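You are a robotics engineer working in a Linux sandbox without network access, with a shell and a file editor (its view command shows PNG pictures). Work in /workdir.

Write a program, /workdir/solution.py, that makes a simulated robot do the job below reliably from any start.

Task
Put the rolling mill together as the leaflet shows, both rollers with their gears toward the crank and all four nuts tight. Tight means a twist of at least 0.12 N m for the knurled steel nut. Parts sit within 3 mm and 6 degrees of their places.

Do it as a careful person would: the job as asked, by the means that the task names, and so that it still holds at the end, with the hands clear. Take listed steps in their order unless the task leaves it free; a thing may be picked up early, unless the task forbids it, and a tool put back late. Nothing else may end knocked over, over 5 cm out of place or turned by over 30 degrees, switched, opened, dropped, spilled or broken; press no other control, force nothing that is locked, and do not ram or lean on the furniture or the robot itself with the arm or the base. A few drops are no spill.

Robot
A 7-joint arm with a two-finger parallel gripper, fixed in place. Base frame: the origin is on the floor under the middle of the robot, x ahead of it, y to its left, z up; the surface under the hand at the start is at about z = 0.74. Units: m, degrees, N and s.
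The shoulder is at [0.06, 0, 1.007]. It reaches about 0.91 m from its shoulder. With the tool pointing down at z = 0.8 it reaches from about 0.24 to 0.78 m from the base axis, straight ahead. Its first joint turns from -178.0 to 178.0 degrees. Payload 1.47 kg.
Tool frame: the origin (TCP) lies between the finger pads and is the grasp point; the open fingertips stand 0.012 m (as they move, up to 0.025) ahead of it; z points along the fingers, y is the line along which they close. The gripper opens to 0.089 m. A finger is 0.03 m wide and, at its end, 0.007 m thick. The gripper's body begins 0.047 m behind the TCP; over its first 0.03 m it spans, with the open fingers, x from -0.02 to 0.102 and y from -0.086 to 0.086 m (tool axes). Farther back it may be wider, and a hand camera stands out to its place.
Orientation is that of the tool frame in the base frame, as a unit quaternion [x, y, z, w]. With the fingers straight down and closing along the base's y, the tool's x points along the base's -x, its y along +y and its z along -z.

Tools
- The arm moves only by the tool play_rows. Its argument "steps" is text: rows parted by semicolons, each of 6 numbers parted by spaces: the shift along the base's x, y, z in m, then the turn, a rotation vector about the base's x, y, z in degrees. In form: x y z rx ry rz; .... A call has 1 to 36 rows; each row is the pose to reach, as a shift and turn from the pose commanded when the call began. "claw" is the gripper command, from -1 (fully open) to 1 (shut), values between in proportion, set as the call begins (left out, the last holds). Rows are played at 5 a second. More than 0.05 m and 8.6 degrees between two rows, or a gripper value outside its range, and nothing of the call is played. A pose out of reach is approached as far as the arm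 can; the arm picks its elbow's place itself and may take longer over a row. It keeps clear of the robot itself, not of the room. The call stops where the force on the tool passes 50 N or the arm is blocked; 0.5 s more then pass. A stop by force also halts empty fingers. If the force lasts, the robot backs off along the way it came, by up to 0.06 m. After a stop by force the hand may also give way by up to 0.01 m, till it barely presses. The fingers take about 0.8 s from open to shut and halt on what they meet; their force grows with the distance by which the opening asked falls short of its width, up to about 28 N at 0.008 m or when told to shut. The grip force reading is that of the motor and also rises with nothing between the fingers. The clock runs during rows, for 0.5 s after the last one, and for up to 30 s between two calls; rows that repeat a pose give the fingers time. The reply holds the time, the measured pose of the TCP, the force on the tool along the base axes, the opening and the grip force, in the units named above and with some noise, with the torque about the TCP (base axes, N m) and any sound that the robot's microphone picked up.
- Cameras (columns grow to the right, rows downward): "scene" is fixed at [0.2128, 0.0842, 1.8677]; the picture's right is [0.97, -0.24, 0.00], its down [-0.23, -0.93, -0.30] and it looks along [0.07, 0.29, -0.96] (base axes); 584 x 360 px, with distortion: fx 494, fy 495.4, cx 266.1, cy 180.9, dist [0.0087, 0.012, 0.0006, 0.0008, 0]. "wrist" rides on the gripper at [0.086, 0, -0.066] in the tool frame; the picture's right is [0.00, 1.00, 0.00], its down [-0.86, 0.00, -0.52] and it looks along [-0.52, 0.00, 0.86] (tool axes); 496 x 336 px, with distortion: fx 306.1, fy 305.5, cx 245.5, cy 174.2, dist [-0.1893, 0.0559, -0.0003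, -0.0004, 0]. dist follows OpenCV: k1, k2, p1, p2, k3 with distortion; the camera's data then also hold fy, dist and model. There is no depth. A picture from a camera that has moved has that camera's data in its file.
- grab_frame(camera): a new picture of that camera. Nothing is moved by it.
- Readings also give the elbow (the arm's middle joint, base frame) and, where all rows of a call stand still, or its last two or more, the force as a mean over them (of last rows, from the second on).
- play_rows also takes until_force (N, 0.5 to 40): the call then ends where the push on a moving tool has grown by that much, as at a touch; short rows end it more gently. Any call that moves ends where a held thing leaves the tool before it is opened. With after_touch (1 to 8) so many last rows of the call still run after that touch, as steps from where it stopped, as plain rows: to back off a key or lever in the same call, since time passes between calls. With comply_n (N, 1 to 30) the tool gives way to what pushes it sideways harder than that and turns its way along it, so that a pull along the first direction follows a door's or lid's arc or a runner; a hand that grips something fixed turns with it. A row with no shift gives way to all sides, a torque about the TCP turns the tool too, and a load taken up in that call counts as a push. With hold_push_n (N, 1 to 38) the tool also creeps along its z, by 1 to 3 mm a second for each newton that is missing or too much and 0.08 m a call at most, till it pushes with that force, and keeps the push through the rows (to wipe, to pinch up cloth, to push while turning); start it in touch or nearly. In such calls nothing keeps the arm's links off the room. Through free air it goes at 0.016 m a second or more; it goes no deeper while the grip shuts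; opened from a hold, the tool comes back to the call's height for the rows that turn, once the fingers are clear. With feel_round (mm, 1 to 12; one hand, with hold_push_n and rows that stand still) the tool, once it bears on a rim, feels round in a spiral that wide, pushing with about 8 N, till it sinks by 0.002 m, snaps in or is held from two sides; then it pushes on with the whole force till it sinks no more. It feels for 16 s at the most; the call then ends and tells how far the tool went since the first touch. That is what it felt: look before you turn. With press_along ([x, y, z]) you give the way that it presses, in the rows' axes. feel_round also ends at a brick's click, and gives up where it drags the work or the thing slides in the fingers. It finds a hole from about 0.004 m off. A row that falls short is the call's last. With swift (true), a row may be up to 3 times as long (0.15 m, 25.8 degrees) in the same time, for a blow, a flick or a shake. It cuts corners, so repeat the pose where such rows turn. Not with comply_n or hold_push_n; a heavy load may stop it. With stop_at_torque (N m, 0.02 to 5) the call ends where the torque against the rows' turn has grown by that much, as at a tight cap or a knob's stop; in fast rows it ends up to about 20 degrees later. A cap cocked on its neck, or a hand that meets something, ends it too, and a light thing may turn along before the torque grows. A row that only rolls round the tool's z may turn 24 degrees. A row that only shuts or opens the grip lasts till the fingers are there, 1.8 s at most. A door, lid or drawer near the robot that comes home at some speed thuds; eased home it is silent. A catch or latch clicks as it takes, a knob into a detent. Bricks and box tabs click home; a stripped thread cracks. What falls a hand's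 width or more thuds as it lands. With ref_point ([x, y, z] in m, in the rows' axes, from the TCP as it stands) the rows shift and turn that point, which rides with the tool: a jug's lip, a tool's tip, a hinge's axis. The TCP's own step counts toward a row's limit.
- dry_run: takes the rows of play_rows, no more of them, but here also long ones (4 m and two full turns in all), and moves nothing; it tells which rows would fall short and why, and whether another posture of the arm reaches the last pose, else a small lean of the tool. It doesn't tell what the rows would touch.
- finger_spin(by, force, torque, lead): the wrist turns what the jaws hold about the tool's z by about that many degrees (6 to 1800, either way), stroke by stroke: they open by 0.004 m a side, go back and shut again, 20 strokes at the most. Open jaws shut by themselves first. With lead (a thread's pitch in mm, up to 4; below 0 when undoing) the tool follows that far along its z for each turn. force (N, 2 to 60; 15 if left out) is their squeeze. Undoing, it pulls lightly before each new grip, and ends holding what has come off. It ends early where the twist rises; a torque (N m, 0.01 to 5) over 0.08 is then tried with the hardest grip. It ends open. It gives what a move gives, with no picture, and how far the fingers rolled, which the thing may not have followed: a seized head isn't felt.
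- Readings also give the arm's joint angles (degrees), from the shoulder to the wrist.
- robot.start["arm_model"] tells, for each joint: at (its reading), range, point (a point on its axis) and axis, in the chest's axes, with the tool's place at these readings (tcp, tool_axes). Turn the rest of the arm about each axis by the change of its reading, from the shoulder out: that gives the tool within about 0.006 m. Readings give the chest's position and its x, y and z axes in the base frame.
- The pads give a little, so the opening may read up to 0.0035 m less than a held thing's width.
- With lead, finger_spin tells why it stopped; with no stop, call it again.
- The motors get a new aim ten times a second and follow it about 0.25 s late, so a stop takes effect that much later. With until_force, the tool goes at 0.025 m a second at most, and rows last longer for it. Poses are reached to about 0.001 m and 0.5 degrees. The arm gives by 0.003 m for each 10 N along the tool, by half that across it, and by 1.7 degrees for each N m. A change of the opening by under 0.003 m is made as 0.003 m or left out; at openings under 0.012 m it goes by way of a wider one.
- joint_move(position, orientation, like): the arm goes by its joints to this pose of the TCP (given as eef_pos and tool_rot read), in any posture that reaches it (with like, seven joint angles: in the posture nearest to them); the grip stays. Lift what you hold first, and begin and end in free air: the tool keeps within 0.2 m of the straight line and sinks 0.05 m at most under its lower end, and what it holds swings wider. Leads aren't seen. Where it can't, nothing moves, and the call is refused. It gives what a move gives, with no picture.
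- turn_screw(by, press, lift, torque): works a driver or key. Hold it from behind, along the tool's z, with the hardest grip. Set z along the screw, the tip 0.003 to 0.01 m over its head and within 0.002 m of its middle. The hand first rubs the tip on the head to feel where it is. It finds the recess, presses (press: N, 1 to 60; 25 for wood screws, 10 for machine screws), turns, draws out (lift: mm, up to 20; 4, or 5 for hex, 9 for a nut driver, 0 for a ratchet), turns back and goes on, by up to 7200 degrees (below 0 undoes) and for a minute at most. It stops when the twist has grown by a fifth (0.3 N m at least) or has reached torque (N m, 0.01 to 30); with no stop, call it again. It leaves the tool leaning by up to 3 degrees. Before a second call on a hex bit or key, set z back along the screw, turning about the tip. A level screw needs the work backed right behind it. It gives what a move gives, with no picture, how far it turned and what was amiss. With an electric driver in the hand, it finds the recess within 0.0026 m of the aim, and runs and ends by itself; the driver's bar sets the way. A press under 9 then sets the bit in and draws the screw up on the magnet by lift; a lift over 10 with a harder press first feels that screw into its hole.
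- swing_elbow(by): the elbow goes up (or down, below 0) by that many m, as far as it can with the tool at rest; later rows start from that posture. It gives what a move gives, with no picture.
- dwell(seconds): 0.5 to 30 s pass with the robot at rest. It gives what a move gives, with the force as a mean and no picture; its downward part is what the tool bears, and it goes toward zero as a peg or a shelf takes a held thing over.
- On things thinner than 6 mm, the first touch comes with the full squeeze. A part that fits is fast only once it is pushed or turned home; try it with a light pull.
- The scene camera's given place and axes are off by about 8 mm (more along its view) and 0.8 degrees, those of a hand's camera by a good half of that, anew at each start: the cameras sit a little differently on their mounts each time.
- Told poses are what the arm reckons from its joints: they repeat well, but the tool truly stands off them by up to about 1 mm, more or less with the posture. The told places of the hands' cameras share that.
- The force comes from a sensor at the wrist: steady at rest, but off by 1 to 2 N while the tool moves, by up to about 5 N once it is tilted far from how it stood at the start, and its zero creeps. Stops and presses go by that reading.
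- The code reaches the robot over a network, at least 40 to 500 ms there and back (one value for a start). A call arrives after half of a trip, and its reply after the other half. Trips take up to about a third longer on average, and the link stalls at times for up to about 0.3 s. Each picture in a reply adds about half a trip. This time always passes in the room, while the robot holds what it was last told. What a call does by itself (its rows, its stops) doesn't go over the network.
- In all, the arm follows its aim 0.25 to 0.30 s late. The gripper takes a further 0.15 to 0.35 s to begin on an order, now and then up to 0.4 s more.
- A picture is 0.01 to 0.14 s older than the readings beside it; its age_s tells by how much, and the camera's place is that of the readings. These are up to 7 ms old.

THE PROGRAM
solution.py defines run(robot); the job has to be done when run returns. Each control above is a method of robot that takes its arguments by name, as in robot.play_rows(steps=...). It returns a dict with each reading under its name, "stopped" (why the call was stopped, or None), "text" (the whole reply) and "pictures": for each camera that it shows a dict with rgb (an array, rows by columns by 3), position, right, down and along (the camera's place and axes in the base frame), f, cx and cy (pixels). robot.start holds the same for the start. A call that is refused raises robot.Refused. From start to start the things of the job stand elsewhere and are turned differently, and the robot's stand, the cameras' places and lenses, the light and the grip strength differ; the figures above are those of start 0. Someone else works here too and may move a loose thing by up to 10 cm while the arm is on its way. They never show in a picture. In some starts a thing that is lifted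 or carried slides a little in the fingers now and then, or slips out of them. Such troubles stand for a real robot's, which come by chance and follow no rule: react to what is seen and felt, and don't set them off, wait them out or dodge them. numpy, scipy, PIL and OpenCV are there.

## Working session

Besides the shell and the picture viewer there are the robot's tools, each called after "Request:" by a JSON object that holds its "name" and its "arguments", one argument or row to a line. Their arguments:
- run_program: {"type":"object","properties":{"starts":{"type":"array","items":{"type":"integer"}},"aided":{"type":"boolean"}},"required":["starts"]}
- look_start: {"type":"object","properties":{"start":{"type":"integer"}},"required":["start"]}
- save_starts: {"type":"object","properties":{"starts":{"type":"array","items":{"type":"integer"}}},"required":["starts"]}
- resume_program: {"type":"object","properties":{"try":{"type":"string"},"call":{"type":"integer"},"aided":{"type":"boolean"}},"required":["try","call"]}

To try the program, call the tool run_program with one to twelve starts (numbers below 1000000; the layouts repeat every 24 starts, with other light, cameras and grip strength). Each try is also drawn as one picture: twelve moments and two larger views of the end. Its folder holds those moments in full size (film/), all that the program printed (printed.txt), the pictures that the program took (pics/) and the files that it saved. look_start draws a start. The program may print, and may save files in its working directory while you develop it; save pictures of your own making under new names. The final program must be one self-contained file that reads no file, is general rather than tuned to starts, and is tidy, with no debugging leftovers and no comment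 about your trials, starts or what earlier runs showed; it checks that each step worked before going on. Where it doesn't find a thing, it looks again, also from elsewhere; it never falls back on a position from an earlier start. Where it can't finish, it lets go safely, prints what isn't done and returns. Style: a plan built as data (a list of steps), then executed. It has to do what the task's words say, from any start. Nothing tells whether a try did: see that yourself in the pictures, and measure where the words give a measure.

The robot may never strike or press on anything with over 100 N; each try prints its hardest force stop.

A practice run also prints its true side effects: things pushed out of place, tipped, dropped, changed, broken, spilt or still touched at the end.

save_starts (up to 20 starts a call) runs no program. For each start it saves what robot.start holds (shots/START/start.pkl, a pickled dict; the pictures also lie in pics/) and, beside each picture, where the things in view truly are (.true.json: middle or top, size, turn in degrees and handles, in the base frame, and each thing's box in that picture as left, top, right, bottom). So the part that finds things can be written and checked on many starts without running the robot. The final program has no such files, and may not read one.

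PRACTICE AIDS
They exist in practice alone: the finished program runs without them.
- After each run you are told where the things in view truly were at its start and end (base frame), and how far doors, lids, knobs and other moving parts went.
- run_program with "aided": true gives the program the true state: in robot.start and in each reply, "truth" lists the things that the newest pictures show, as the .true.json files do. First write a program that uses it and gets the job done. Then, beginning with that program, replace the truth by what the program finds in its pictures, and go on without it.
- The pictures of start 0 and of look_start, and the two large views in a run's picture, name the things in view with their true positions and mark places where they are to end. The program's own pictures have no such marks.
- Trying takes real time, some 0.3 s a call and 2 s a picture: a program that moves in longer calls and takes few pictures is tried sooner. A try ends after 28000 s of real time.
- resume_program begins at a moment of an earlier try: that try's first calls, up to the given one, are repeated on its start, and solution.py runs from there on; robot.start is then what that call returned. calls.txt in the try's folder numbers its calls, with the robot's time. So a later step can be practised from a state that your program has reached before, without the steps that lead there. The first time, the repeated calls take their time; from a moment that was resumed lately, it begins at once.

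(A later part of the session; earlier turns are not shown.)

```bash
cd /workdir && cat src/s5*.py src/s6*.py src/s7*.py
```

```text
# ----------------------------------------------------------------------------- the arm

class Setback(Exception):
    """Something didn't work; it may be tried again."""


class Linkage:
    """The arm's kinematics, with its third joint kept at zero."""

    def __init__(self, start):
        model = start['arm_model']
        chest = pose_of(1000 * np.array(start['chest position']), np.array(start['chest axes']).T)
        self.told = np.array(model['at'])
        self.limits = np.array(model['range']) + (7, -7)
        self.limits[3], self.limits[5, 0] = (40, 160), 12
        self.points = carry(chest, 1000 * np.array(model['point']))
        self.axes = np.array(model['axis']) @ chest[:3, :3].T
        self.axes /= norm(self.axes, axis=1, keepdims=True)
        self.tool = chest @ pose_of(1000 * np.array(model['tcp']), Rotation.from_matrix(np.array(model['tool_axes']).T).as_matrix())
        self.shoulder = self.points[1]

    def forward(self, angles):
        """The tool's pose, and a point and the axis of each joint."""
        pose, points, axes = np.eye(4), [], []
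        for point, axis, angle in zip(self.points, self.axes, angles - self.told):
            points.append(carry(pose, point))
            axes.append(pose[:3, :3] @ axis)
            step = turn(axis, angle)
            step[:3, 3] = point - step[:3, :3] @ point
            pose = pose @ step
        return pose @ self.tool, np.array(points), np.array(axes)

    def solve(self, target):
        """Joint angles that reach the pose with room to spare, or None."""
        wrist = carry(target, -250 * Z) - self.shoulder
        if norm(wrist) > 730:
            return None
        angles = np.array([heading(wrist), 20, 0, 90, 0, 70, 0])
        angles[6] = heading(self.forward(angles)[0][:3, :3].T @ target[:3, 0])
        for _ in range(25):
            pose, points, axes = self.forward(angles)
            error = np.r_[target[:3, 3] - pose[:3, 3], 5 * rotation_vector(target @ inv(pose))]
            if norm(error) < 0.2:
                angles = (angles + 180) % 360 - 180
                return angles if ((angles > self.limits[:, 0]) & (angles < self.limits[:, 1])).all() else None
            slopes = np.r_[np.radians(np.cross(axes, pose[:3, 3] - points)).T, 5 * axes.T] * (np.arange(7) != 2)
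            change = slopes.T @ np.linalg.solve(slopes @ slopes.T + 0.02 * np.eye(6), error)
            angles = angles + change * min(1, 25 / abs(change).max())
        return None


class Arm:
    """Moves the tool and the jaws, and takes the wrist camera's pictures.

    `pose` is where the tool is; `aim`, from which rows count, is where it was told to be.
    """

    def __init__(self, robot):
        self.robot = robot
        self.linkage = Linkage(robot.start)
        self.read(robot.start)
        self.mount = inv(self.pose) @ camera_pose(robot.start['pictures']['wrist'])
        self.mounts, self.correction, self.wood = [], np.eye(4), None

    def read(self, reply):
        self.reply = reply
        self.pose = self.aim = pose_of(1000 * np.array(reply['eef_pos']), Rotation.from_quat(reply['tool_rot']).as_matrix())
        self.angles = np.array(reply['joint angles'])
        self.width = 1000 * reply['width']
        self.force = np.array(reply.get('mean force', reply['wrist_force']))

    def play(self, poses, **options):
        """Plays one row for each pose. Tells whether all were played."""
        start = self.aim
        rows = [np.r_[(pose - start)[:3, 3] / 1000, rotation_vector(pose @ inv(start))] for pose in poses]
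        self.read(self.robot.play_rows(steps=';'.join(' '.join(f'{x:.5f}' for x in row) for row in rows), **options))
        if "on the row's line" in (self.reply['stopped'] or ''):
            line = between([start] + poses, 0.1)
            self.aim = min(line, key=lambda pose: norm((pose - self.pose)[:3, 3]))
        elif not self.reply['stopped'] and 'out of reach' not in self.reply['text']:
            self.aim = poses[-1]
            return True
        return False

    def follow(self, path, step, **options):
        """Goes through the poses, `step` mm to a row at most. Tells whether it got to the last."""
        poses = between([self.aim, *path], step)
        return all(self.play(poses[k:k + 35] + poses[k:k + 35][-1:], **options) for k in range(0, len(poses), 35))

    def go(self, *path, step=20):
        if not self.follow(path, step):
            raise Setback('the arm was stopped: ' + (self.reply['stopped'] or 'out of reach'))

    def touches(self, pose, force, step):
        """Moves toward a pose till the push has grown by that force. Tells whether it did."""
        return not self.follow([pose], step, until_force=force)

    def swing(self, pose, angles):
        """Goes to a pose by the joints, in the posture nearest to those angles; by rows if that is refused."""
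        try:
            self.read(self.robot.joint_move(position=(pose[:3, 3] / 1000).tolist(), like=angles.tolist(),
                                            orientation=Rotation.from_matrix(pose[:3, :3]).as_quat().tolist()))
        except self.robot.Refused:
            log('  REFUSED swing', self.angles, angles, quiet=True)  #DEV
            self.go(*(self.linkage.forward(way)[0] for way in waypoints([self.angles, angles], 8)[:-1]), pose)
        if self.reply['stopped']:
            raise Setback('the arm was stopped: ' + self.reply['stopped'])
        self.aim = pose

    def set_jaws(self, opening):
        self.play([self.aim], claw=1 - opening / 44.5)

    def look(self):
        """The wrist camera's view, once the arm has come to rest."""
        self.robot.dwell(seconds=0.8)
        picture = self.robot.grab_frame(camera='wrist')['pictures']['wrist']
        view = View(picture, self.correction, self.wood)
        self.mounts.append(inv(self.pose) @ view.told)
        mounts = np.array(self.mounts)
        self.mount = pose_of(np.median(mounts[:, :3, 3], axis=0), Rotation.from_matrix(mounts[:, :3, :3]).mean().as_matrix())
        self.pose = view.told @ inv(self.mount)
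        view.hand = jaws(round(self.width)), self.pose
        view.raw = picture  #DEV
        return view


# ---------------------------------------------------------------------- choosing a grasp

SAFE_HEIGHT = 168


@dataclass(eq=False)
class Grasp:
    """The tool's pose in a part's frame, and the jaws' width when shut and when open."""
    tool: np.ndarray
    width: float
    opening: float
    cost: float
    rough: bool

    @property
    def hand(self):
        return WRIST + jaws(self.opening)


@dataclass(eq=False)
class Stance:
    """Where the tool takes or leaves a part; it comes down from `hover` by way of `via`, and goes back so."""
    part: np.ndarray
    tool: np.ndarray
    via: np.ndarray
    hover: np.ndarray
    cost: float


class Space:
    """The surfaces of things, to keep clear of."""

    def __init__(self, things):
        points = np.vstack([carry(pose, solid.cloud) for shape, pose in things for solid in shape])
        self.tree = cKDTree(points, leafsize=32, balanced_tree=False, compact_nodes=False)

    def clearance(self, shape, pose, enough=5):
        least, back = enough, inv(pose)
        middles = carry(pose, np.array([solid.frame[:3, 3] for solid in shape]))
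        for solid, middle in zip(shape, middles):
            near = self.tree.query_ball_point(middle, solid.radius + least, return_sorted=False)
            if near:
                least = min(least, solid.distance(carry(back, self.tree.data[near])).min())
            if least < 0:
                break
        return least


@functools.cache
def surface_of(kind):
    return Space([(kind.shape, np.eye(4))])


def grasps_at(kind, grip, angle, aside, deep, askew=(0, 0, 0)):
    """The sound grasps, with wide and with narrow jaws, from that side of a grip, that far off its middle and that deep."""
    tip, rough = fingertip(grip.width), grip.rough or any(askew)
    tool = grip.frame @ turn(Y, angle) @ turn(np.array(askew, float), 1) @ shift(aside, 0, deep - tip)
    held = carry(inv(tool), grip.points)[:, ::2] - (0, tip)
    held = held[(abs(held[:, 0]) < 14.5) & (held[:, 1] < -0.5) & (held[:, 1] > -32)]
    if len(held) == 0 or norm(np.ptp(held, axis=0)) < 4.5 or held[:, 1].min() > -4:
        return []
    lever = norm(carry(inv(tool), kind.middle)[::2] - (0, tip) - held.mean(0))
    cost = 12 / norm(np.ptp(held, axis=0)) + 8 / -held[:, 1].min() + (lever / 18) ** 2 + abs(aside) / 25
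    cost += 1.5 * (grip is not kind.grips[0]) + 4 * rough
    openings = min(grip.width + max(8, 0.3 * grip.width), 88), grip.width + 4.5
    return [Grasp(tool, grip.width, opening, cost + 2 * rank, rough) for rank, opening in enumerate(openings)
            if surface_of(kind).clearance(WRIST + jaws(opening), tool @ shift(0, 0, tip - fingertip(opening))) > 1]


@functools.cache
def grasps_of(kind):
    """An even spread of the ways to hold a kind of part."""
    ways = itertools.product(kind.grips, range(0, 360, 15), (0, -5, 5, -11, 11, -17, 17, -25, 25), (-8, -3, 0, 2, 4, 6, 9, 12))
    return [grasp for way in ways for grasp in grasps_at(kind, *way)]


def odd_grasps(kind, chance):
    """Rough grasps drawn by chance from between those of the even spread, for a part in a tight corner."""
    ways = chance.uniform((0, -25, -8, -8, 0, -8), (360, 25, 12, 8, 0, 8), (8000, 6))
    return [grasp for way in ways for grasp in grasps_at(kind, chance.choice(kind.grips), *way[:3], way[3:])]


@functools.cache
def hand_corners(width, opening):
    points = hull_of(jaws(width) + jaws(opening) + WRIST, np.eye(4))
    return points[ConvexHull(points).vertices]


class Site:
    """A place where a part is taken from or put; it tells how the arm can hold the part there.

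    Its role is 'source', 'stop' (on the table, on the way), 'seat' (on the mill) or 'stuck' (above its seat).
    Poses of the tool near the shunned ones cost more.
    """

    def __init__(self, role, kind, pose, space, level, linkage, shunned):
        self.role, self.kind, self.space = role, kind, space
        self.level, self.linkage, self.shunned = level, linkage, shunned
        self.poses = np.array([pose @ turn(Z, angle) for angle in range(0, 360, kind.symmetry)])
        self.guesses, self.stance = functools.cache(self.guesses), functools.cache(self.stance)

    def guesses(self, grasp):
        """A least cost for each of the part's like poses, from the tool's lean and heading alone."""
        tools = self.poses @ grasp.tool
        lean = np.degrees(np.arccos(np.clip(-tools[:, 2, 2], -1, 1)))
        outward = (tools[:, :2, 3] - self.linkage.shoulder[:2]) / norm(tools[0, :2, 3] - self.linkage.shoulder[:2])
        lowest = (tools[:, 2, :3] @ hand_corners(grasp.width, grasp.opening).T).min(1) + tools[:, 2, 3]
        costs = (lean / 35) ** 2 + 8 * tools[:, 2, 1] ** 2 + 0.3 * (1 - (tools[:, :2, 0] * outward).sum(1))
        costs += 1.5 * (self.role == 'stop' and abs(self.poses[0, 2, 2] - self.kind.rests[0][2, 2]) > 0.1)
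        allowed = (lean < 92) & (lowest > self.level + 1.4) & (not (grasp.rough and self.role == 'seat'))
        return np.where(allowed, costs, np.inf)

    def stance(self, grasp):
        """The best stance for a grasp, or None."""
        best, guesses = None, self.guesses(grasp)
        for k in np.argsort(guesses):
            if guesses[k] >= (best.cost - 0.1 if best else np.inf):
                break
            stance = self.try_stance(grasp, self.poses[k], guesses[k])
            if stance and (not best or stance.cost < best.cost):
                best = stance
        return best

    def try_stance(self, grasp, part, cost):
        for drop in range(0, 28, 3) if self.role == 'seat' and self.kind.slides else (0,):
            tool = shift(0, 0, drop) @ part @ grasp.tool
            room = self.space.clearance(grasp.hand, tool)
            if room > (1.5 if self.role == 'seat' else 0.8):
                break
        else:
            return None
        angles = self.posture(tool)
        if angles is None:
            return None
        cost += drop / 12 + max(abs(angles[6]) - 140, 0) / 30 + max(30 - angles[5], 0) / 20
        cost += 2 * sum(norm((tool - other)[:3, 3]) < 25 and norm(rotation_vector(tool @ inv(other))) < 10 for other in self.shunned)
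        rise = self.level + SAFE_HEIGHT - min(hull_of(grasp.hand, tool)[:, 2].min(), hull_of(self.kind.shape, part)[:, 2].min() + drop)
        for rank, (via, hover) in enumerate(self.ways_out(tool, rise)):
            if self.posture(via @ tool) is not None and self.posture(hover @ tool) is not None:
                least = self.room_along(grasp, part, tool, between([np.eye(4), via], 8) + between([via, hover], 15))
                if least > 0.8:
                    return Stance(part, tool, via @ tool, hover @ tool, cost + 3 * max(1 - min(room, least) / 4, 0) + min(rank, 1))
        return None

    def ways_out(self, tool, rise):
        """Pairs of shifts for the tool, first to a point on the way and then to its hover; the plainest first."""
        ways, pulls = [min(60, rise) * Z], [0]
        if self.role == 'source':
            ways += [-length * tool[:3, 2] + 5 * Z for length in (55, 110)]
            ways += [length * np.cross(tool[:3, 1], Z) + 8 * Z for length in (-30, 30, -60, 60)]
            ways += [length * tool[:3, 1] + 28 * Z for length in (-40, 40)]
            pulls += [0.07 * (self.linkage.shoulder - tool[:3, 3])[:2]]
        return [(shift(way), shift(way[:2] + pull, rise)) for pull in pulls for way in ways]

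    def posture(self, tool):
        """Joint angles for a pose, or None where there are none or the forearm would come too near to something."""
        angles = self.linkage.solve(tool)
        if angles is None:
            return None
        joints = self.linkage.forward(angles)[1]
        forearm = np.linspace(joints[3], joints[5], 8)
        return angles if min(*self.space.tree.query(forearm, distance_upper_bound=76)[0], forearm[-1, 2] - self.level) > 75 else None

    def room_along(self, grasp, part, tool, steps):
        """The least room that the hand has on its way out; none if the part itself would catch."""
        least = np.inf
        snug = min(self.space.clearance(self.kind.shape, shift(0, 0, 8) @ part) - 0.5, 1)
        for step in steps:
            least = min(least, self.space.clearance(grasp.hand, step @ tool))
            if least < 0.8 or surface_of(self.kind).clearance(jaws(grasp.opening), grasp.tool @ inv(tool) @ step @ tool, 1) < 0.5:
                return 0
            if self.role == 'source' and self.space.clearance(self.kind.shape, step @ part, 2) < snug:
                return 0
        return least


def transfer(source, target, grasps, limit):
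    """The cheapest of the grasps, under a limit, that suits both sites: (cost, grasp), or None."""
    bounds = [grasp.cost + source.guesses(grasp).min() + target.guesses(grasp).min() for grasp in grasps]
    best = None
    for k in np.argsort(bounds):
        if bounds[k] >= limit - 0.3:
            break
        if source.stance(grasps[k]) and target.stance(grasps[k]):
            cost = grasps[k].cost + source.stance(grasps[k]).cost + target.stance(grasps[k]).cost
            if cost < limit:
                best, limit = (cost, grasps[k]), cost
    return best


def cheapest(source, targets, limit, grasps=None):
    """Of targets given with their onward costs, the best to go to: (whole cost, target, grasp), or None."""
    moves = [(onward + found[0], target, found[1]) for onward, target in targets
             if (found := transfer(source, target, grasps or grasps_of(source.kind), limit))]
    return min(moves, key=lambda move: move[0], default=None)


# ------------------------------------------------------------------------ looking round

MILL_VIEWS = [(135, 260, 0), (90, 200, 0), (90, 260, 31), (30, 260, 0), (-30, 260, 0), (-90, 260, 31), (-90, 200, 0), (-135, 260, 0)]
BENCH_VIEWS = [(0, -130), (210, -130), (420, -130), (420, 110), (210, 110), (0, 110), (-210, 110), (-420, 110), (-420, -130), (-210, -130)]
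TABLE_GUESS = 740


def spot_mill(view):
    """The mill's pose as a single view shows it, or None."""
    masked = view.blind | grown(view.silhouette(*view.hand), 12)
    best = LIKELY, None
    for play, area, middle in blobs(view, 'green', masked)[:3]:
        spot = shift(view.on_level(middle, TABLE_GUESS + BASE_TOP) - BASE_TOP * Z)
        if 0.55 < area / max(view.silhouette(MILL_BASE, spot).sum(), 1) < 2:
            found = match(view, {'green': MILL_BASE}, [spot @ turn(Z, yaw) for yaw in range(0, 360, 6)], play, masked)
            best = max(best, found, key=lambda pair: pair[0])
    log('spot_mill', best[0])  #DEV
    return best[1]


class Scout:
    """Carries the hand from place to place over the bench, and finds what lies there."""

    def __init__(self, robot):
        self.robot, self.arm = robot, Arm(robot)
        self.bench, self.load = None, None

    def space(self, but=None):
        return Space(self.bench.things(but) + [(TRAY, self.bench.mill)])

    def room(self, space, tool):
        """How far the hand, with its load, would be from the things, and how high over the table."""
        pieces = [(jaws(89) + WRIST, tool)] + ([(self.load.kind.shape, tool @ self.load.pose)] if self.load else [])
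        return (min(space.clearance(*piece, 20) for piece in pieces),
                min(hull_of(*piece)[:, 2].min() for piece in pieces) - self.bench.level)

    def travel(self, goal, opening=None):
        """Swings the tool to a pose by its joints, drawn up as far as the mill and the leaflet need."""
        linkage, space = self.arm.linkage, Space(self.bench.built())
        start, end = self.arm.angles, linkage.solve(goal)
        if end is None:
            raise Setback('a pose is out of reach')
        needed = np.minimum(self.room(space, linkage.forward(start)[0]), self.room(space, goal)).clip(max=(20, SAFE_HEIGHT)) - 3
        for raised in (0, 3, 6, 10, 15, 22, 30):
            lift = raised * np.array([0, -1, 0, 0, 0, 1, 0])
            corners = [start, start + lift, end + lift, end]
            if all((self.room(space, linkage.forward(angles)[0]) >= needed).all() for angles in waypoints(corners, 4)):
                if opening and abs(opening - self.arm.width) > 1:
                    self.arm.set_jaws(opening)
                for angles in waypoints(corners, np.array([40] * 6 + [360]))[:-1]:
                    self.arm.swing(linkage.forward(angles)[0], angles)
                self.arm.swing(goal, end)
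                log('travel', raised, 'J', self.arm.angles, 'dJ %.0f' % abs(self.arm.angles - end).max(), 'err', show(inv(goal) @ self.arm.pose), quiet=True)  #DEV
                return
        raise Setback('there is no clear way for the hand')

    def look_at(self, point, ways):
        """A view of the point in the first feasible way (heading, distance, tilt of the tool), or None."""
        space = Space(self.bench.built())
        for yaw, distance, tilt in ways:
            axes = turn(Z, yaw) @ turn(Y, -tilt) @ turn(X, 180)
            camera = axes @ self.arm.mount
            tool = shift(point - distance * camera[:3, 2] - camera[:3, 3]) @ axes
            if self.arm.linkage.solve(tool) is not None and (np.array(self.room(space, tool)) > (15, SAFE_HEIGHT - 3)).all():
                self.travel(tool, 89)
                return self.arm.look()
        return None

    def look_down(self, point, distance, yaw=None):
        """A view of the point from as straight above as the arm can get."""
        outward = heading(point - self.arm.linkage.shoulder)
        yaws = [outward if yaw is None else yaw, outward, outward + 60, outward - 60]
        return self.look_at(point, [(yaw, distance, tilt) for tilt in (31, 40, 20, 50, 10, 60, 70) for yaw in yaws])

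    def look_round(self, point):
        """Slanting views of the point from up to four sides."""
        outward = heading(point - self.arm.linkage.shoulder)
        views = [self.look_at(point, [(outward + yaw, distance, tilt) for tilt in (0, 10) for distance in (220, 250, 290)])
                 for yaw in (-135, -45, 45, 135)]
        for view in views: view and picture(view, 'round', [(SPRING.shape, shift(point))])  #DEV
        return [view for view in views if view]

    def find_mill(self):
        """Finds the mill, first roughly and then from all round, which also tells how the wrist camera sits."""
        arm, home = self.arm, self.arm.angles
        for swing in (0, -30, 30, -60, 60):
            if swing:
                angles = home + swing * np.eye(7)[0]
                arm.swing(arm.linkage.forward(angles)[0], angles)
            mill = spot_mill(View(self.robot.grab_frame(camera='scene')['pictures']['scene']))
            mill = spot_mill(arm.look()) if mill is None else mill
            if mill is not None:
                self.bench = Bench(mill)
                view = self.look_down(mill[:3, 3], 360)
                mill = view and spot_mill(view)
                if mill is not None:
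                    break
        else:
            raise Setback('the mill is not to be seen')
        arm.wood = wood_colour(view.rgb)
        self.bench = Bench(fit(view, MILL, mill, 'xyc', (8, 5, 3), colour='green')[0])
        mill = self.bench.mill
        views = [self.look_at(carry(mill, np.array([10, 0, 200 - distance / 2])), [(heading(mill[:3, 1]) + yaw, distance, tilt)])
                 for yaw, distance, tilt in MILL_VIEWS]
        self.views = [view for view in views if view]
        (mill,), _ = calibrate(self.views, [(MILL_BASE, mill)], (30, 20, 12, 8), 'green')
        (mill,), share = calibrate(self.views, [(MILL, mill)], (6, 4, 3, 2, 1.5))
        self.bench, arm.correction = Bench(mill), inv(self.views[0].told) @ self.views[0].pose
        log('mill', show(mill), 'share %.2f' % share, 'views', len(self.views), 'mount', show(arm.correction))  #DEV
        if share < 0.4:
            raise Setback('the pictures of the mill do not agree')

    def sweep(self, offset=(0, 0)):
        points = [carry(self.bench.mill, np.r_[np.add(place, offset), 0]) for place in BENCH_VIEWS]
        views = [self.look_down(point, 330, heading(self.bench.mill[:3, 1])) for point in points]
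        return [view for view in views if view]

    def survey(self):
        """Finds the leaflet and the parts, and makes the mill's pose finer with the help of their edges."""
        views = self.sweep()
        for final in (False, True):
            if not self.bench.find_leaflet(views):
                raise Setback('the leaflet is not to be seen')
            for view in views + self.views:
                self.bench.update(view)
            if not final:
                crisp = [part.thing for part in self.bench.loose if part.kind in (TALL_BEARING, LOW_BEARING, CAP, BRIDGE)]
                poses, share = calibrate(views + self.views, [(MILL, self.bench.mill)] + crisp, (3, 2, 1.5, 1.5))
                self.bench, self.arm.correction = Bench(poses[0]), inv(views[0].told) @ views[0].pose
        log('mill', show(self.bench.mill), 'share %.2f' % share, 'views', len(views), 'mount', show(self.arm.correction))  #DEV
        log('parts', [sum(part.kind is kind for part in self.bench.loose) for kind in KINDS])  #DEV
```

```bash
cd /workdir && cat src/s8*.py
```

```text
# ------------------------------------------------------------------------ fitting parts

FAIR_COST = 12.5
SEARCH = np.vstack([circle(0, 1), circle(0.4, 5), circle(0.8, 8), circle(1.3, 10), circle(1.9, 12)])
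WIGGLES = [0] * 6 + [0.35, -0.35, 0] * 10


@dataclass(eq=False)
class Move:
    """One carry of a part, from where it lies to its seat or to a stop on the table."""
    part: Part
    source: Site
    target: Site
    grasp: Grasp


class Planner(Scout):
    """Chooses which part to move, where to and how to hold it."""

    def __init__(self, robot):
        super().__init__(robot)
        self.chance, self.shunned = np.random.default_rng(0), []

    def site(self, role, kind, pose, space):
        return Site(role, kind, pose, space, self.bench.level, self.arm.linkage, self.shunned)

    def candidates(self, kind):
        """The loose parts of a kind, each freshly seen; sweeps the bench again when they run out."""
        bench, tried = self.bench, []
        for offset in (None, (0, 0), (-100, 60)):
            for view in self.sweep(offset) if offset else []:
                bench.update(view)
            for _ in range(8):
                parts = [part for part in bench.loose if part.kind is kind and all(norm(part.middle - point) > 6 for point in tried)]
                if not parts:
                    break
                point = min(parts, key=lambda part: norm(part.middle - bench.mill[:3, 3]) - 300 * part.score).middle
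                view = self.look_down(point, 290)
                if view:
                    bench.update(view)
                tried.append(point)
                for part in [part for part in bench.loose if part.kind is kind and norm(part.middle - point) < 6]:
                    if view and len(bench.rests(kind)) > 1:
                        bench.tell_rest(part, [view] + self.look_round(part.middle))
                    yield part

    def free_spot(self, space):
        """The place on the table that best combines room round it with easy reach."""
        spots = carry(self.bench.mill, np.array(list(itertools.product(range(-400, 451, 15), range(-185, 101, 15), [0]))))
        room = space.tree.query(spots)[0]
        reach = norm((spots - self.arm.linkage.shoulder)[:, :2], axis=1)
        return spots[(np.minimum(room, 100) - abs(reach - 470) / 5).argmax()]

    def stops(self, kind, space):
        """Sites for each way in which a part can rest on a free spot."""
        spot, sites = self.free_spot(space), []
        for rest in self.bench.rests(kind):
            part = self.bench.lay(kind, rest, spot)
            sites += [self.site('stop', kind, part.turned(yaw), space) for yaw in range(0, part.period, 45)]
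        return sites

    def move_toward(self, part, place):
        """The move that brings a part to its place, or to a stop on the way there; or None."""
        space = self.space(but=part)
        source = self.site('source', part.kind, part.pose, space)
        frontier = [(0, self.site('seat', part.kind, place, space))]
        stops, targets = self.stops(part.kind, space), []
        for _ in range(3):
            if found := cheapest(source, frontier, FAIR_COST):
                return Move(part, source, *found[1:])
            targets += frontier
            onward = {stop: cheapest(stop, frontier, FAIR_COST) for stop in stops}
            frontier = [(found[0], stop) for stop, found in onward.items() if found]
            stops = [stop for stop in stops if not onward[stop]]
        found = cheapest(source, targets + frontier, 3 * FAIR_COST)
        return found and Move(part, source, *found[1:])

    def move_aside(self, part, grasps, role='source'):
        """The move that brings a part to a free spot with one of those grasps, or None."""
        space = self.space(but=part)
        source = self.site(role, part.kind, part.pose, space)
        found = cheapest(source, [(0, stop) for stop in self.stops(part.kind, space)], 4 * FAIR_COST, grasps)
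        return found and Move(part, source, *found[1:])

    def moves(self, kind, place):
        """Moves that help to get a part of that kind to its place, or None for each that fails; the plainest first."""
        for part in self.candidates(kind):
            yield self.move_toward(part, place)
            for _ in range(4):
                yield self.move_aside(part, odd_grasps(kind, self.chance))
            for other in sorted(self.bench.loose, key=lambda other: norm(other.middle - part.middle)):
                if 0 < norm(other.middle - part.middle) < 130:
                    yield self.move_aside(other, grasps_of(other.kind))


class Fitter(Planner):
    """Takes parts from the table and fits them. Its load is a part with its pose in the tool's frame."""

    def __init__(self, robot):
        super().__init__(robot)
        self.handled, self.grasp, self.held_width, self.gripped = None, None, 0, None
        self.centres, self.way_out, self.in_doubt = [], [], False

    def approach(self, part, stance, grasp):
        """Brings the open jaws round a part, with a last look at it on the way down."""
        arm, bench, kind = self.arm, self.bench, part.kind
        self.shunned.append(stance.tool)
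        self.travel(stance.hover, grasp.opening)
        self.way_out = [stance.via, stance.hover]
        if arm.touches(stance.via, 10, 5):
            raise Setback(f'something is in the way to the {kind.name}')
        view, tool = arm.look(), stance.tool
        masked = covered(view, bench.things(but=part))
        if agreement(view, kind.patches, part.pose, masked)[1] > 0.6:
            seen = bench.settle(view, part, masked, play=12)
            log(' low look', seen.middle - part.middle, 'score %.2f' % seen.score, quiet=True)  #DEV
            picture(view, 'low', [seen.thing])  #DEV
            if seen.score < 0.3 or norm(seen.middle - part.middle) > 6:
                raise Setback(f'the {kind.name} is not where it was')
            tool = seen.pose @ inv(part.pose) @ tool
        self.way_out.insert(0, between([tool, stance.via], 14)[0])
        if arm.touches(self.way_out[0], 8, 5) or arm.touches(tool, 5, 2.5) and norm((arm.pose - tool)[:3, 3]) > 2:
            raise Setback(f'something is in the way of the {kind.name}')

    def take(self, move):
        """Grips the part for a move, measures how it sits in the jaws and lifts it."""
        arm, part, grasp, stance = self.arm, move.part, move.grasp, move.source.stance(move.grasp)
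        kind = self.handled = part.kind
        log(kind.name, 'at', carry(inv(self.bench.mill), part.middle).round(), 'tilt %.0f' % angle_between(part.pose[:3, 2], Z), 'direct' if move.target.role == 'seat' else 'RELOCATE(%.0f)' % angle_between(move.target.poses[0, :3, 2], Z), 'w%d/%d' % (grasp.width, grasp.opening), 'lean %.0f/%.0f' % tuple(angle_between(-site.stance(grasp).tool[:3, 2], Z) for site in (move.source, move.target)), quiet=True)  #DEV
        self.approach(part, stance, grasp)
        arm.set_jaws(0)
        arm.play([arm.aim])
        if not -4.5 - 9 * grasp.rough < arm.width - grasp.width < 1.5 + 6 * grasp.rough:
            arm.set_jaws(grasp.opening)
            raise Setback(f'the jaws did not get the {kind.name}')
        view = arm.look()
        pose = arm.pose @ shift(0, np.median(self.centres or 0), 0) @ inv(grasp.tool)
        pose[2, 3] = stance.part[2, 3]
        if kind in (TALL_BEARING, LOW_BEARING, CAP) and grasp.width < 30 and not grasp.rough:
            pose, share = fit(view, kind.shape, pose, 'xy', (6, 4, 3, 2, 1.5), turn(Z, heading(arm.pose[:3, 1])), kind.colour, [view.hand])
            self.centres.append((inv(arm.pose) @ pose @ grasp.tool)[1, 3])
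        elif not grasp.rough:
            pose, share = fit(view, kind.shape, pose, 'y', (6, 4, 3, 2, 1.5), turn(Z, heading(arm.pose[:3, 1])), kind.colour, [view.hand])
        log(' gripped w %.1f' % arm.width, 'F', arm.force, 'in hand', show(inv(arm.pose) @ pose @ grasp.tool)[:3], 'share %.2f' % (0 if grasp.rough else share), quiet=True)  #DEV
        picture(view, 'grip', [(kind.shape, pose)])  #DEV
        self.load, self.grasp, self.held_width = Part(kind, inv(arm.pose) @ pose), grasp, arm.width
        self.gripped = self.seen_in_hand(view)
        self.bench.loose = [other for other in self.bench.loose if other is not part]
        arm.go(shift(0, 0, 4) @ arm.aim, self.way_out[0], step=4)
        dev_chaos(self)  #DEV
        self.rise()

    def rise(self):
        """Takes the tool back up by the way that it came down."""
        path = [pose for pose in self.way_out if pose[2, 3] > self.arm.aim[2, 3] + 1]
        if path:
            self.arm.go(*path)
        self.way_out = []

    def seen_in_hand(self, view):
        """The load as a view shows it, with its pose in the tool's frame."""
        kind, tool = self.load.kind, self.arm.pose
        sight = carry(tool, self.load.middle) - view.pose[:3, 3]
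        axes = pose_of(axes=Rotation.align_vectors([tool[:3, 1], sight], [Y, Z], [np.inf, 1])[0].as_matrix())
        pose, _ = fit(view, kind.shape, tool @ self.load.pose, 'xb', (8, 6, 4, 3, 2, 1.5), axes, None, [view.hand])
        return Part(kind, inv(tool) @ pose)

    def holds(self):
        return self.arm.width > self.held_width - 5 - 8 * self.grasp.rough

    def check_hold(self, view=None):
        """Makes sure that the load is in the jaws and, given a view, that it has not slid far."""
        if not self.holds():
            raise Setback(f'the {self.load.kind.name} slipped out of the jaws')
        if view:
            seen = self.seen_in_hand(view)
            log(' over: w %.1f' % self.arm.width, 'slid', seen.middle - self.gripped.middle, 'turn %.1f' % show(seen.pose @ inv(self.gripped.pose))[4], quiet=True)  #DEV
            if norm(seen.middle - self.gripped.middle) > 3.5 or norm(rotation_vector(seen.pose @ inv(self.gripped.pose))) > 12:
                raise Setback(f'the {self.load.kind.name} slid in the jaws')

    def lower(self, place, entry):
        """Lets the load down to a place, over a guide that it meets `entry` mm higher, feeling its way.

        Where it catches, it is tried a little aside: the way that the guide pushes it, or else all round.
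        """
        arm, name = self.arm, self.load.kind.name
        centre, offset, wiggle, lowest = 0 * Z, 0 * Z, 0, np.inf

        def tool_at(height):
            return shift(offset + height * Z) @ pose_of(place[:3, 3]) @ turn(Z, wiggle) @ pose_of(axes=place[:3, :3]) @ inv(self.load.pose)

        if arm.touches(tool_at(entry + 2.5), 8, 5):
            raise Setback(f'something is in the way of the {name}')
        unloaded, height = arm.force, entry + 2.5
        while True:
            depth, force, step = (4, 8, 4) if 8 < height < entry - 16 else (max(entry - 18 if height > 8 else 0, 3) - 5, 5, 1.5)
            touched = arm.touches(tool_at(depth), force, step)
            self.check_hold()
            height, push = (arm.pose - tool_at(0))[2, 3], (arm.force - unloaded) * (1, 1, 0)
            log('  lower', 'touch' if touched else 'free', 'h %.1f' % height, 'entry %.0f' % entry, 'F', arm.force - unloaded, 'aim', offset[:2], 'off', (arm.pose - tool_at(0))[:2, 3] + offset[:2], quiet=True)  #DEV
            if height < 1.5:
                return
            if touched:
                if height < lowest - 3:
                    tries, centre, lowest = zip(SEARCH, WIGGLES), offset, height
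                aside, wiggle = next(tries, (None, 0))
                if aside is None and height < min(7, entry / 2):
                    return
                if aside is None:
                    raise Setback(f'the {name} does not go down to its seat')
                if norm(push) > 1.5:
                    centre, aside = np.clip(offset + push * min(0.45, 1.2 / norm(push)), -3, 3), aside / 4
                offset, height = centre + aside, height + 2
                arm.go(tool_at(height))

    def centre_roller(self):
        """Brings the held roller midway between the bearings, which it feels with the ends of its barrel."""
        arm, axis = self.arm, self.bench.mill[:3, 0]
        start, ends = shift(0, 0, 1.5 + (arm.pose - arm.aim)[2, 3].clip(0)) @ arm.aim, []
        for side in (1, -1):
            arm.go(start, step=2)
            arm.touches(shift(5.5 * side * axis) @ start, 4, 0.5)
            ends.append((arm.pose - start)[:3, 3] @ axis)
        log('  roller ends', np.array(ends), quiet=True)  #DEV
        middle = shift(np.mean(ends) * axis) @ start
        arm.go(middle, step=2)
        arm.touches(shift(0, 0, -3) @ middle, 5, 1)

    def let_go(self):
        self.arm.set_jaws(self.grasp.opening)
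        self.load = None
        self.arm.go(shift(0, 0, 15) @ self.arm.aim, step=5)
        self.rise()

    def set_down(self, stance):
        """Lowers the load till it meets the table, and leaves it there."""
        kind = self.load.kind
        self.travel(stance.hover)
        self.way_out = [stance.hover]
        self.arm.go(shift(0, 0, 45) @ stance.tool)
        self.arm.touches(shift(0, 0, -1) @ stance.tool, 4, 2.5)
        log('  set down h %.1f' % (self.arm.pose - stance.tool)[2, 3], quiet=True)  #DEV
        self.let_go()
        self.bench.loose.append(Part(kind, stance.part))

    def put_on(self, stance, entry):
        """Lowers the load onto the mill, aimed by a last look at both, and leaves it there."""
        arm, bench, kind = self.arm, self.bench, self.load.kind
        drop = (stance.tool @ inv(self.grasp.tool) - stance.part)[2, 3]
        self.shunned.append(stance.tool)
        self.travel(stance.hover)
        view = arm.look()
        self.check_hold(view)
        others = [view.hand, (kind.shape, arm.pose @ self.load.pose)] + [part.thing for part in bench.fitted]
        mill, share = fit(view, MILL, bench.mill, 'xy', (3, 2, 1.5), others=others)
        log(' mill seen', (mill - bench.mill)[:2, 3], 'share %.2f' % share, quiet=True)  #DEV
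        picture(view, 'over', [(kind.shape, arm.pose @ self.load.pose), (MILL, bench.mill)])  #DEV
        place = shift((mill - bench.mill)[:2, 3].clip(-1.5, 1.5) * ramp(share, 0.4, 0.7), drop) @ stance.part
        seat = place @ inv(self.load.pose)
        self.way_out = [shift(0, 0, (stance.hover - seat)[2, 3]) @ seat]
        arm.go(shift(0, 0, min(entry - drop + 20, (stance.hover - seat)[2, 3])) @ seat)
        self.in_doubt = True
        self.lower(place, entry - drop)
        if kind is ROLLER:
            self.centre_roller()
        self.let_go()

    def fetch(self, part):
        """Takes a loose part of the same kind so that it can go to that part's place; gives the stance there."""
        for _ in range(7):
            move = next(filter(None, self.moves(part.kind, part.pose)), None)
            if move is None:
                break
            self.take(move)
            if move.target.role == 'seat':
                return move.target.stance(move.grasp)
            self.set_down(move.target.stance(move.grasp))
        raise Setback(f'there is no {part.kind.name} that the hand can bring to its place')

    def seated(self, part, entry):
        """Whether the part is to be seen at its place on the mill. One that is stuck above it is taken off again."""
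        height = self.bench.height_of(part, entry, self.look_round(part.middle))
        if height:
            move = self.move_aside(Part(part.kind, shift(0, 0, height) @ part.pose), grasps_of(part.kind), 'stuck')
            if move is None:
                raise Setback(f'the {part.kind.name} is stuck above its place')
            self.take(move)
            self.set_down(move.target.stance(move.grasp))
        self.in_doubt = False
        return height == 0

    def fit_part(self, kind, place, entry):
        """Brings a part to its place on the mill; it meets its guide with its origin at the height `entry`."""
        part, entry, self.handled = Part(kind, self.bench.mill @ place), entry - place[2, 3], kind
        if not (self.in_doubt and self.seated(part, entry)):
            self.put_on(self.fetch(part), entry)
            if not self.seated(part, entry):
                raise Setback(f'the {kind.name} did not end in its place')
        self.bench.fitted.append(part)

    def feel_nut(self, tool):
        """The tool's pose right over a nut, found by how the jaws are pushed as they close on it; None if there is none."""
        arm = self.arm
        for roll in (90, 0):
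            for _ in range(3):
                arm.go(tool @ turn(Z, roll))
                unloaded, axis = arm.force, arm.aim[:3, 1]
                before = arm.pose  #DEV
                arm.set_jaws(12)
                arm.play([arm.aim] * 3)
                push, width = (arm.force - unloaded) @ axis, arm.width
                log('  feel nut', roll, 'push %.1f' % push, 'moved %.2f' % ((arm.pose - before)[:3, 3] @ axis), 'off %.2f' % ((arm.pose - arm.aim)[:3, 3] @ axis), 'w %.1f' % width, quiet=True)  #DEV
                arm.set_jaws(32)
                if width < 17:
                    return None
                tool = shift(0.2 * push * axis) @ tool
                if abs(push) < 2:
                    break
        return tool

    def screw_on(self, place):
        """Sets a nut on its post, unless it is there already, and spins it down till the twist rises."""
        arm, bench = self.arm, self.bench
        if norm((inv(bench.mill) @ bench.fitted[-1].pose - place)[:2, 3]) > 1:
            self.fit_part(NUT, place, POST_TOP)
        nut = bench.fitted[-1]
        outward = heading(nut.middle - arm.linkage.shoulder)
        tool = shift(carry(nut.pose, (NUT_LENGTH - 12 + fingertip(21)) * Z)) @ turn(Z, outward) @ turn(X, 180)
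        self.way_out = [shift(0, 0, 40) @ tool]
        self.travel(self.way_out[0], 32)
        arm.go(shift(0, 0, 16) @ tool)
        tool = None if arm.touches(tool, 5, 2) else self.feel_nut(tool)
        if tool is None:
            bench.fitted.pop()
            self.in_doubt = True
            raise Setback('the jaws do not get the nut on its post')
        arm.go(tool)
        for _ in range(10):
            arm.read(self.robot.finger_spin(by=1800, force=15, torque=NUT_TWIST, lead=NUT_PITCH))
            log('  spin', arm.reply['fingers rolled'], 'dz %.1f' % (arm.pose - tool)[2, 3], 'w %.1f' % arm.width, arm.reply['text'].split('\n')[-1], quiet=True)  #DEV
            if arm.reply['stopped']:
                break
        tight = 'rose to the torque' in arm.reply['text']
        nut.pose[2, 3] = bench.level + BRIDGE_TOP + 3 * (not tight)
        arm.set_jaws(32)
        arm.go(shift(0, 0, 15) @ arm.aim, step=5)
        self.rise()
        if not tight or bench.height_of(nut, 8, self.look_round(nut.middle)) != 0:
            raise Setback('the nut is not tight on the bridge')

    def recover(self):
        """Gets the hand back up, sets down what it still holds, and looks for what it lost."""
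        arm, bench = self.arm, self.bench
        arm.play([arm.aim] * 3)
        if bench is None:
            return
        bench.upset.add(self.handled)
        if self.load: picture(arm.look(), 'trouble', [(self.load.kind.shape, arm.pose @ self.load.pose)])  #DEV
        self.way_out = self.way_out or [shift(0, 0, SAFE_HEIGHT - self.room(self.space(), arm.pose)[1]) @ arm.aim]
        self.rise()
        if self.load and not self.holds():
            self.load = None
            for view in self.sweep():
                bench.update(view)
        elif self.load:
            stances = list(filter(None, (stop.stance(self.grasp) for stop in self.stops(self.load.kind, self.space()))))
            if not stances:
                raise Setback(f'there is no room to set the {self.load.kind.name} down')
            self.set_down(min(stances, key=lambda stance: stance.cost))

    def give_up(self):
        """Leaves what the hand holds on a free spot or, failing that, on whatever is under it."""
        with contextlib.suppress(Setback, self.robot.Refused):
            self.recover()
        if self.load:
            self.way_out = [shift(0, 0, 30) @ self.arm.aim]
            with contextlib.suppress(Setback, self.robot.Refused):
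                self.arm.touches(shift(0, 0, -SAFE_HEIGHT - 100) @ self.arm.aim, 5, 4)
                self.let_go()
```

```bash
cd /workdir && cat src/s9*.py src/devtools.py; cat t21.py t18.py t17.py
```

```text
# ----------------------------------------------------------------------------- the plan

SIDES = (-45, 45)
ATTEMPTS = 8

PLAN = [
    ('find the mill', Fitter.find_mill),
    ('find the parts', Fitter.survey),
    *[('fit a tall bearing', Fitter.fit_part, TALL_BEARING, shift(x, 0, BASE_TOP), POST_TOP) for x in SIDES],
    ('lay in the lower roller', Fitter.fit_part, ROLLER, shift(0, 0, 50) @ LYING, 68),
    *[('fit a spring', Fitter.fit_part, SPRING, shift(x, y, 50), POST_TOP) for x, y in POSTS],
    *[('fit a low bearing', Fitter.fit_part, LOW_BEARING, shift(x, 0, 70), POST_TOP) for x in SIDES],
    ('lay in the upper roller', Fitter.fit_part, ROLLER, shift(0, 0, 86) @ LYING, 104),
    *[('fit a bearing cap', Fitter.fit_part, CAP, shift(x, 0, 86), POST_TOP) for x in SIDES],
    ('fit the bridge', Fitter.fit_part, BRIDGE, shift(0, 0, 104), POST_TOP),
    *[('screw on a nut', Fitter.screw_on, shift(x, y, 125)) for x, y in POSTS],
    *[('fit a small gear', Fitter.fit_part, SMALL_GEAR, shift(x, 0, BRIDGE_TOP), 142) for x in SIDES],
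    ('fit the large gear', Fitter.fit_part, LARGE_GEAR, shift(0, 0, BRIDGE_TOP), 128),
]


def run(robot):
    robot = dev_robot(robot)  #DEV
    fitter = Fitter(robot)
    for number, (name, action, *details) in enumerate(PLAN):
        if dev_step(fitter, number, name):  #DEV
            continue  #DEV
        for attempt in range(ATTEMPTS):
            try:
                if attempt:
                    fitter.recover()
                action(fitter, *details)
                break
            except (Setback, robot.Refused) as setback:
                print(f'Trying to {name}: {setback}.')
                log('  SETBACK', setback, quiet=True)  #DEV
        else:
            fitter.give_up()
            print('Not done:', '; '.join(step[0] for step in PLAN[number:]) + '.')
            return
    print('The rolling mill is together.')
import pickle, base64, time, os
np.set_printoptions(precision=2, suppress=True, linewidth=200)
_T0 = time.time(); _STEP = [0, 0]; _LOG = []
def log(*a, quiet=False):
    line = ' '.join(str(x) for x in a)
    with open('log.txt', 'a') as f: f.write(line + '\n')
    if not quiet: print(line)
def show(T): return np.r_[T[:3, 3], rotation_vector(T)]
def picture(view, tag, items):
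    _STEP[1] += 1
    name = 'dbg_%02d_%03d_%s' % (_STEP[0], _STEP[1], tag)
    log('   pic', name, quiet=True)
    with open('views.pkl', 'ab') as f:
        pickle.dump((name, {**view.raw, 'rgb': cv2.imencode('.png', np.asarray(view.raw['rgb']))[1]}, view.pose, view.hand[1], _F[0].arm.width, _F[0].arm.wood, [([i for i, k in enumerate(KINDS) if k.shape is sh], T) for sh, T in items], _dump(_F[0])), f)
def _part(p): return p and (KINDS.index(p.kind), p.pose, p.score, p.sharpness)
def _unpart(t): return t and Part(KINDS[t[0]], *t[1:])
def _dump(f):
    b = f.bench
    return dict(mill=b.mill, sheet=b.fixtures[1][1] if len(b.fixtures) > 1 else None, loose=[_part(p) for p in b.loose], fitted=[_part(p) for p in b.fitted],
                load=_part(f.load), centres=getattr(f, 'centres', None), mounts=f.arm.mounts, mount=f.arm.mount, correction=f.arm.correction, wood=f.arm.wood)
def _restore(f, d):
    f.bench = b = Bench(d['mill'])
    if d['sheet'] is not None: b.fixtures += [(SHEET, d['sheet']), (SHEET_FOOT, d['sheet'] @ turn(X, SHEET_LEAN))]
    b.loose = [_unpart(t) for t in d['loose']]; b.fitted = [_unpart(t) for t in d['fitted']]; f.load = _unpart(d['load'])
    f.centres = list(d.get('centres') or [])
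    f.arm.mounts, f.arm.mount, f.arm.correction, f.arm.wood = list(d['mounts']), d['mount'], d['correction'], d['wood']
_F = [None]; _CALLS = [0]
class _Counting:
    def __init__(self, robot): self._r = robot; self.Refused = robot.Refused; self.start = robot.start
    def __getattr__(self, name):
        fn = getattr(self._r, name)
        def call(**k):
            _CALLS[0] += 1
            r = fn(**k)
            if r.get('stopped') and 'as much as was asked' not in r['stopped'] and 'rose to the torque' not in r['stopped'] or 'sound' in r.get('text', ''): log('      !', _CALLS[0], name, r.get('stopped'), [l for l in r['text'].split('\n') if 'sound' in l], quiet=True)
            return r
        return call
def dev_robot(robot):
    robot = _Counting(robot)
    if RESUME:
        robot.start = {**RESUME['start'], **{k: v for k, v in robot._r.play_rows(steps='0 0 0 0 0 0').items() if k != 'pictures'}}
        _CALLS[0] = RESUME['calls'] + 1
    return robot
def dev_step(f, number, name):
    _F[0] = f; _STEP[0] = number
    if RESUME and number < RESUME['step']: return True
    if RESUME and number == RESUME['step']: _restore(f, RESUME['state'])
    if STOP_AT is not None and number >= STOP_AT: return True
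    log('== step', number, name, 'call', _CALLS[0], 'clock', f.arm.reply['clock'], 'real %.0f' % (time.time() - _T0), quiet=True)
    if f.bench:
        start = {k: v for k, v in f.robot.start.items() if k in ('arm_model', 'chest position', 'chest axes')}
        start['pictures'] = {'wrist': {k: v for k, v in f.robot.start['pictures']['wrist'].items() if k != 'rgb'}}
        with open('states.pkl', 'ab') as o: pickle.dump(dict(step=number, calls=_CALLS[0], state=_dump(f), start=start), o)
    return False
_RNG = [None]
def dev_chaos(f):
    if not CHAOS: return
    arm = f.arm
    if _RNG[0] is None: _RNG[0] = np.random.default_rng(int(abs(f.bench.mill[0, 3]) * 100) + CHAOS_SEED)
    rng = _RNG[0]
    if rng.random() > CHAOS.get(f.load.kind.name, CHAOS['*']) or len(f.way_out) < 2: return
    hover = f.way_out[-1]; f.way_out = f.way_out[:-1]; f.rise(); f.way_out = [hover]
    tilt = np.r_[rng.normal(0, 10, 2), 0] * (rng.random() < 0.6); m = carry(arm.pose, f.load.middle)
    arm.go(shift(0, 0, rng.uniform(0, 40)) @ shift(m) @ turn(tilt, 1) @ shift(-m) @ arm.aim)
    arm.play([shift(0, 0, 4 * k) @ arm.aim for k in range(1, 6)], claw=1 - min(f.grasp.width + 6, 89) / 44.5)
    arm.set_jaws(0)
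    raise Setback('DEV drop')
from t18 import *
class R: pass
def fitter_of(run,step):
    S=states(run)[step];f=Fitter.__new__(Fitter);f.chance=np.random.default_rng(0);f.bench=bench_of(S['state']);f.arm=R();f.arm.linkage=Linkage(S['start']);f.load=None;f.shunned=[];return f
if __name__=='__main__':
    f=fitter_of('runs/014_start1',21);b=f.bench
    for p in b.loose: print(p.kind.name,show(inv(b.mill)@p.pose),carry(inv(b.mill),p.middle),p.score, (inv(b.mill)@p.pose)[:3,2])
    print(carry(inv(b.mill),f.arm.linkage.shoulder),show(inv(b.mill)@b.fixtures[1][1]))
    p=[p for p in b.loose if p.kind is NUT][0]
    t=time.time();m=f.next_move(p,b.mill@shift(45,-30,125));print(m and (m[1].role,m[2].width),time.time()-t)
    src=Site('source',NUT,p.pose,f.space(but=p),b.level,f.arm.linkage)
    ok=[(g,src.stance(g)) for g in grasps_of(NUT) if np.isfinite(src.guesses(g).min())]
    print(len(ok),[(g.width,round(g.cost+s.cost,1)) for g,s in ok if s][:20])
    ims=[]
    for n,v in views_of('runs/014_start1',545,900):
        if v.sees(hull_of(*p.thing)) and len(ims)<3: ims.append(label(overlay(v,b.things(),1.3),n))
    grid(ims,3,'v/a.png')
"""roller fits in all pictures vs known tray places"""
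from t17 import *
def states(run):
    out={};f=open(run+'/states.pkl','rb')
    while True:
        try: s=pickle.load(f);out[s['step']]=s
        except EOFError: return out
def views_of(run,lo=0,hi=9999):
    S=states(run);st=S[2]['state']
    for f in sorted(glob.glob(run+'/pics/*_wrist.png')):
        n=int(os.path.basename(f).split('_')[0])
        if lo<=n<=hi:
            v=View(load(f),st['correction'],st['wood']);v.hand=(jaws(89),v.told@inv(st['mount']));yield n,v
def roller_cases():
    for run in ['runs/012_start0']+sorted(glob.glob('runs/014*')):
        S=states(run);b=bench_of(S[2]['state'])
        for n,v in views_of(run,0,S[4]['calls']+14):
            for w in(-7,67):
                T=b.mill@shift(300,w,25)@LYING;p=Part(ROLLER,T)
                m=covered(v,b.fixtures)
                if v.sees(hull_of(*p.thing)) and v.slant(p.middle)<40 and agreement(v,ROLLER.patches,T,m)[1]>.95 and agreement(v,ROLLER.patches,T,m)[0]>.3: yield run,n,v,b,p,m
if __name__=='__main__':
    rng=np.random.default_rng(0);ims=[]
    for run,n,v,b,p,m in roller_cases():
        b.loose=[]
        q=b.settle(v,Part(ROLLER,shift(*rng.normal(0,1.5,2),0)@p.turned(rng.normal(0,2))),m)
        d=show(inv(b.mill)@q.pose@inv(LYING)@shift(0,0,0))-show(inv(b.mill)@p.pose@inv(LYING))
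        print(run[-7:],n,'slant %.0f scale %.2f'%(v.slant(p.middle),v.scale(p.middle)),d[[0,1,5]],'%.2f'%q.score)
        c=v.pixels(p.middle);ims.append(label(overlay(v,[q.thing],2,roi=(c[0],c[1],150,150)),f'{run[-1]} {n}'))
    grid(ims[:24],6,'v/a.png')
"""re-fit logged low views"""
from dv import *
def bench_of(st):
    b=Bench(st['mill'])
    if st['sheet'] is not None: b.fixtures+=[(SHEET,st['sheet']),(SHEET_FOOT,st['sheet']@turn(X,SHEET_LEAN))]
    b.loose=[Part(KINDS[t[0]],*t[1:]) for t in st['loose']];b.fitted=[Part(KINDS[t[0]],*t[1:]) for t in st['fitted']]
    return b
def lows(runs,kinds,tag='low'):
    for run in runs:
        for r in records(run):
            if r[0].endswith(tag) and KINDS[r[6][0][0][0]] in kinds:
                v,items=rebuild(run,r);b=bench_of(r[7]);k=KINDS[r[6][0][0][0]]
                p=min([p for p in b.loose if p.kind is k],key=lambda p:norm(p.middle-carry(items[0][1],k.middle)))
                yield run,r[0],v,b,p,items[0][1]
if __name__=='__main__':
    ims=[]
    for run,name,v,b,p,T in lows(sorted(glob.glob('runs/014*')),[NUT]):
        c=v.pixels(p.middle)
        ims.append(label(overlay(v,[(p.kind.shape,T)],2.5,roi=(c[0],c[1],100,100)),run[-7:]+name[3:10]))
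    grid(ims,7,'v/a.png')
```

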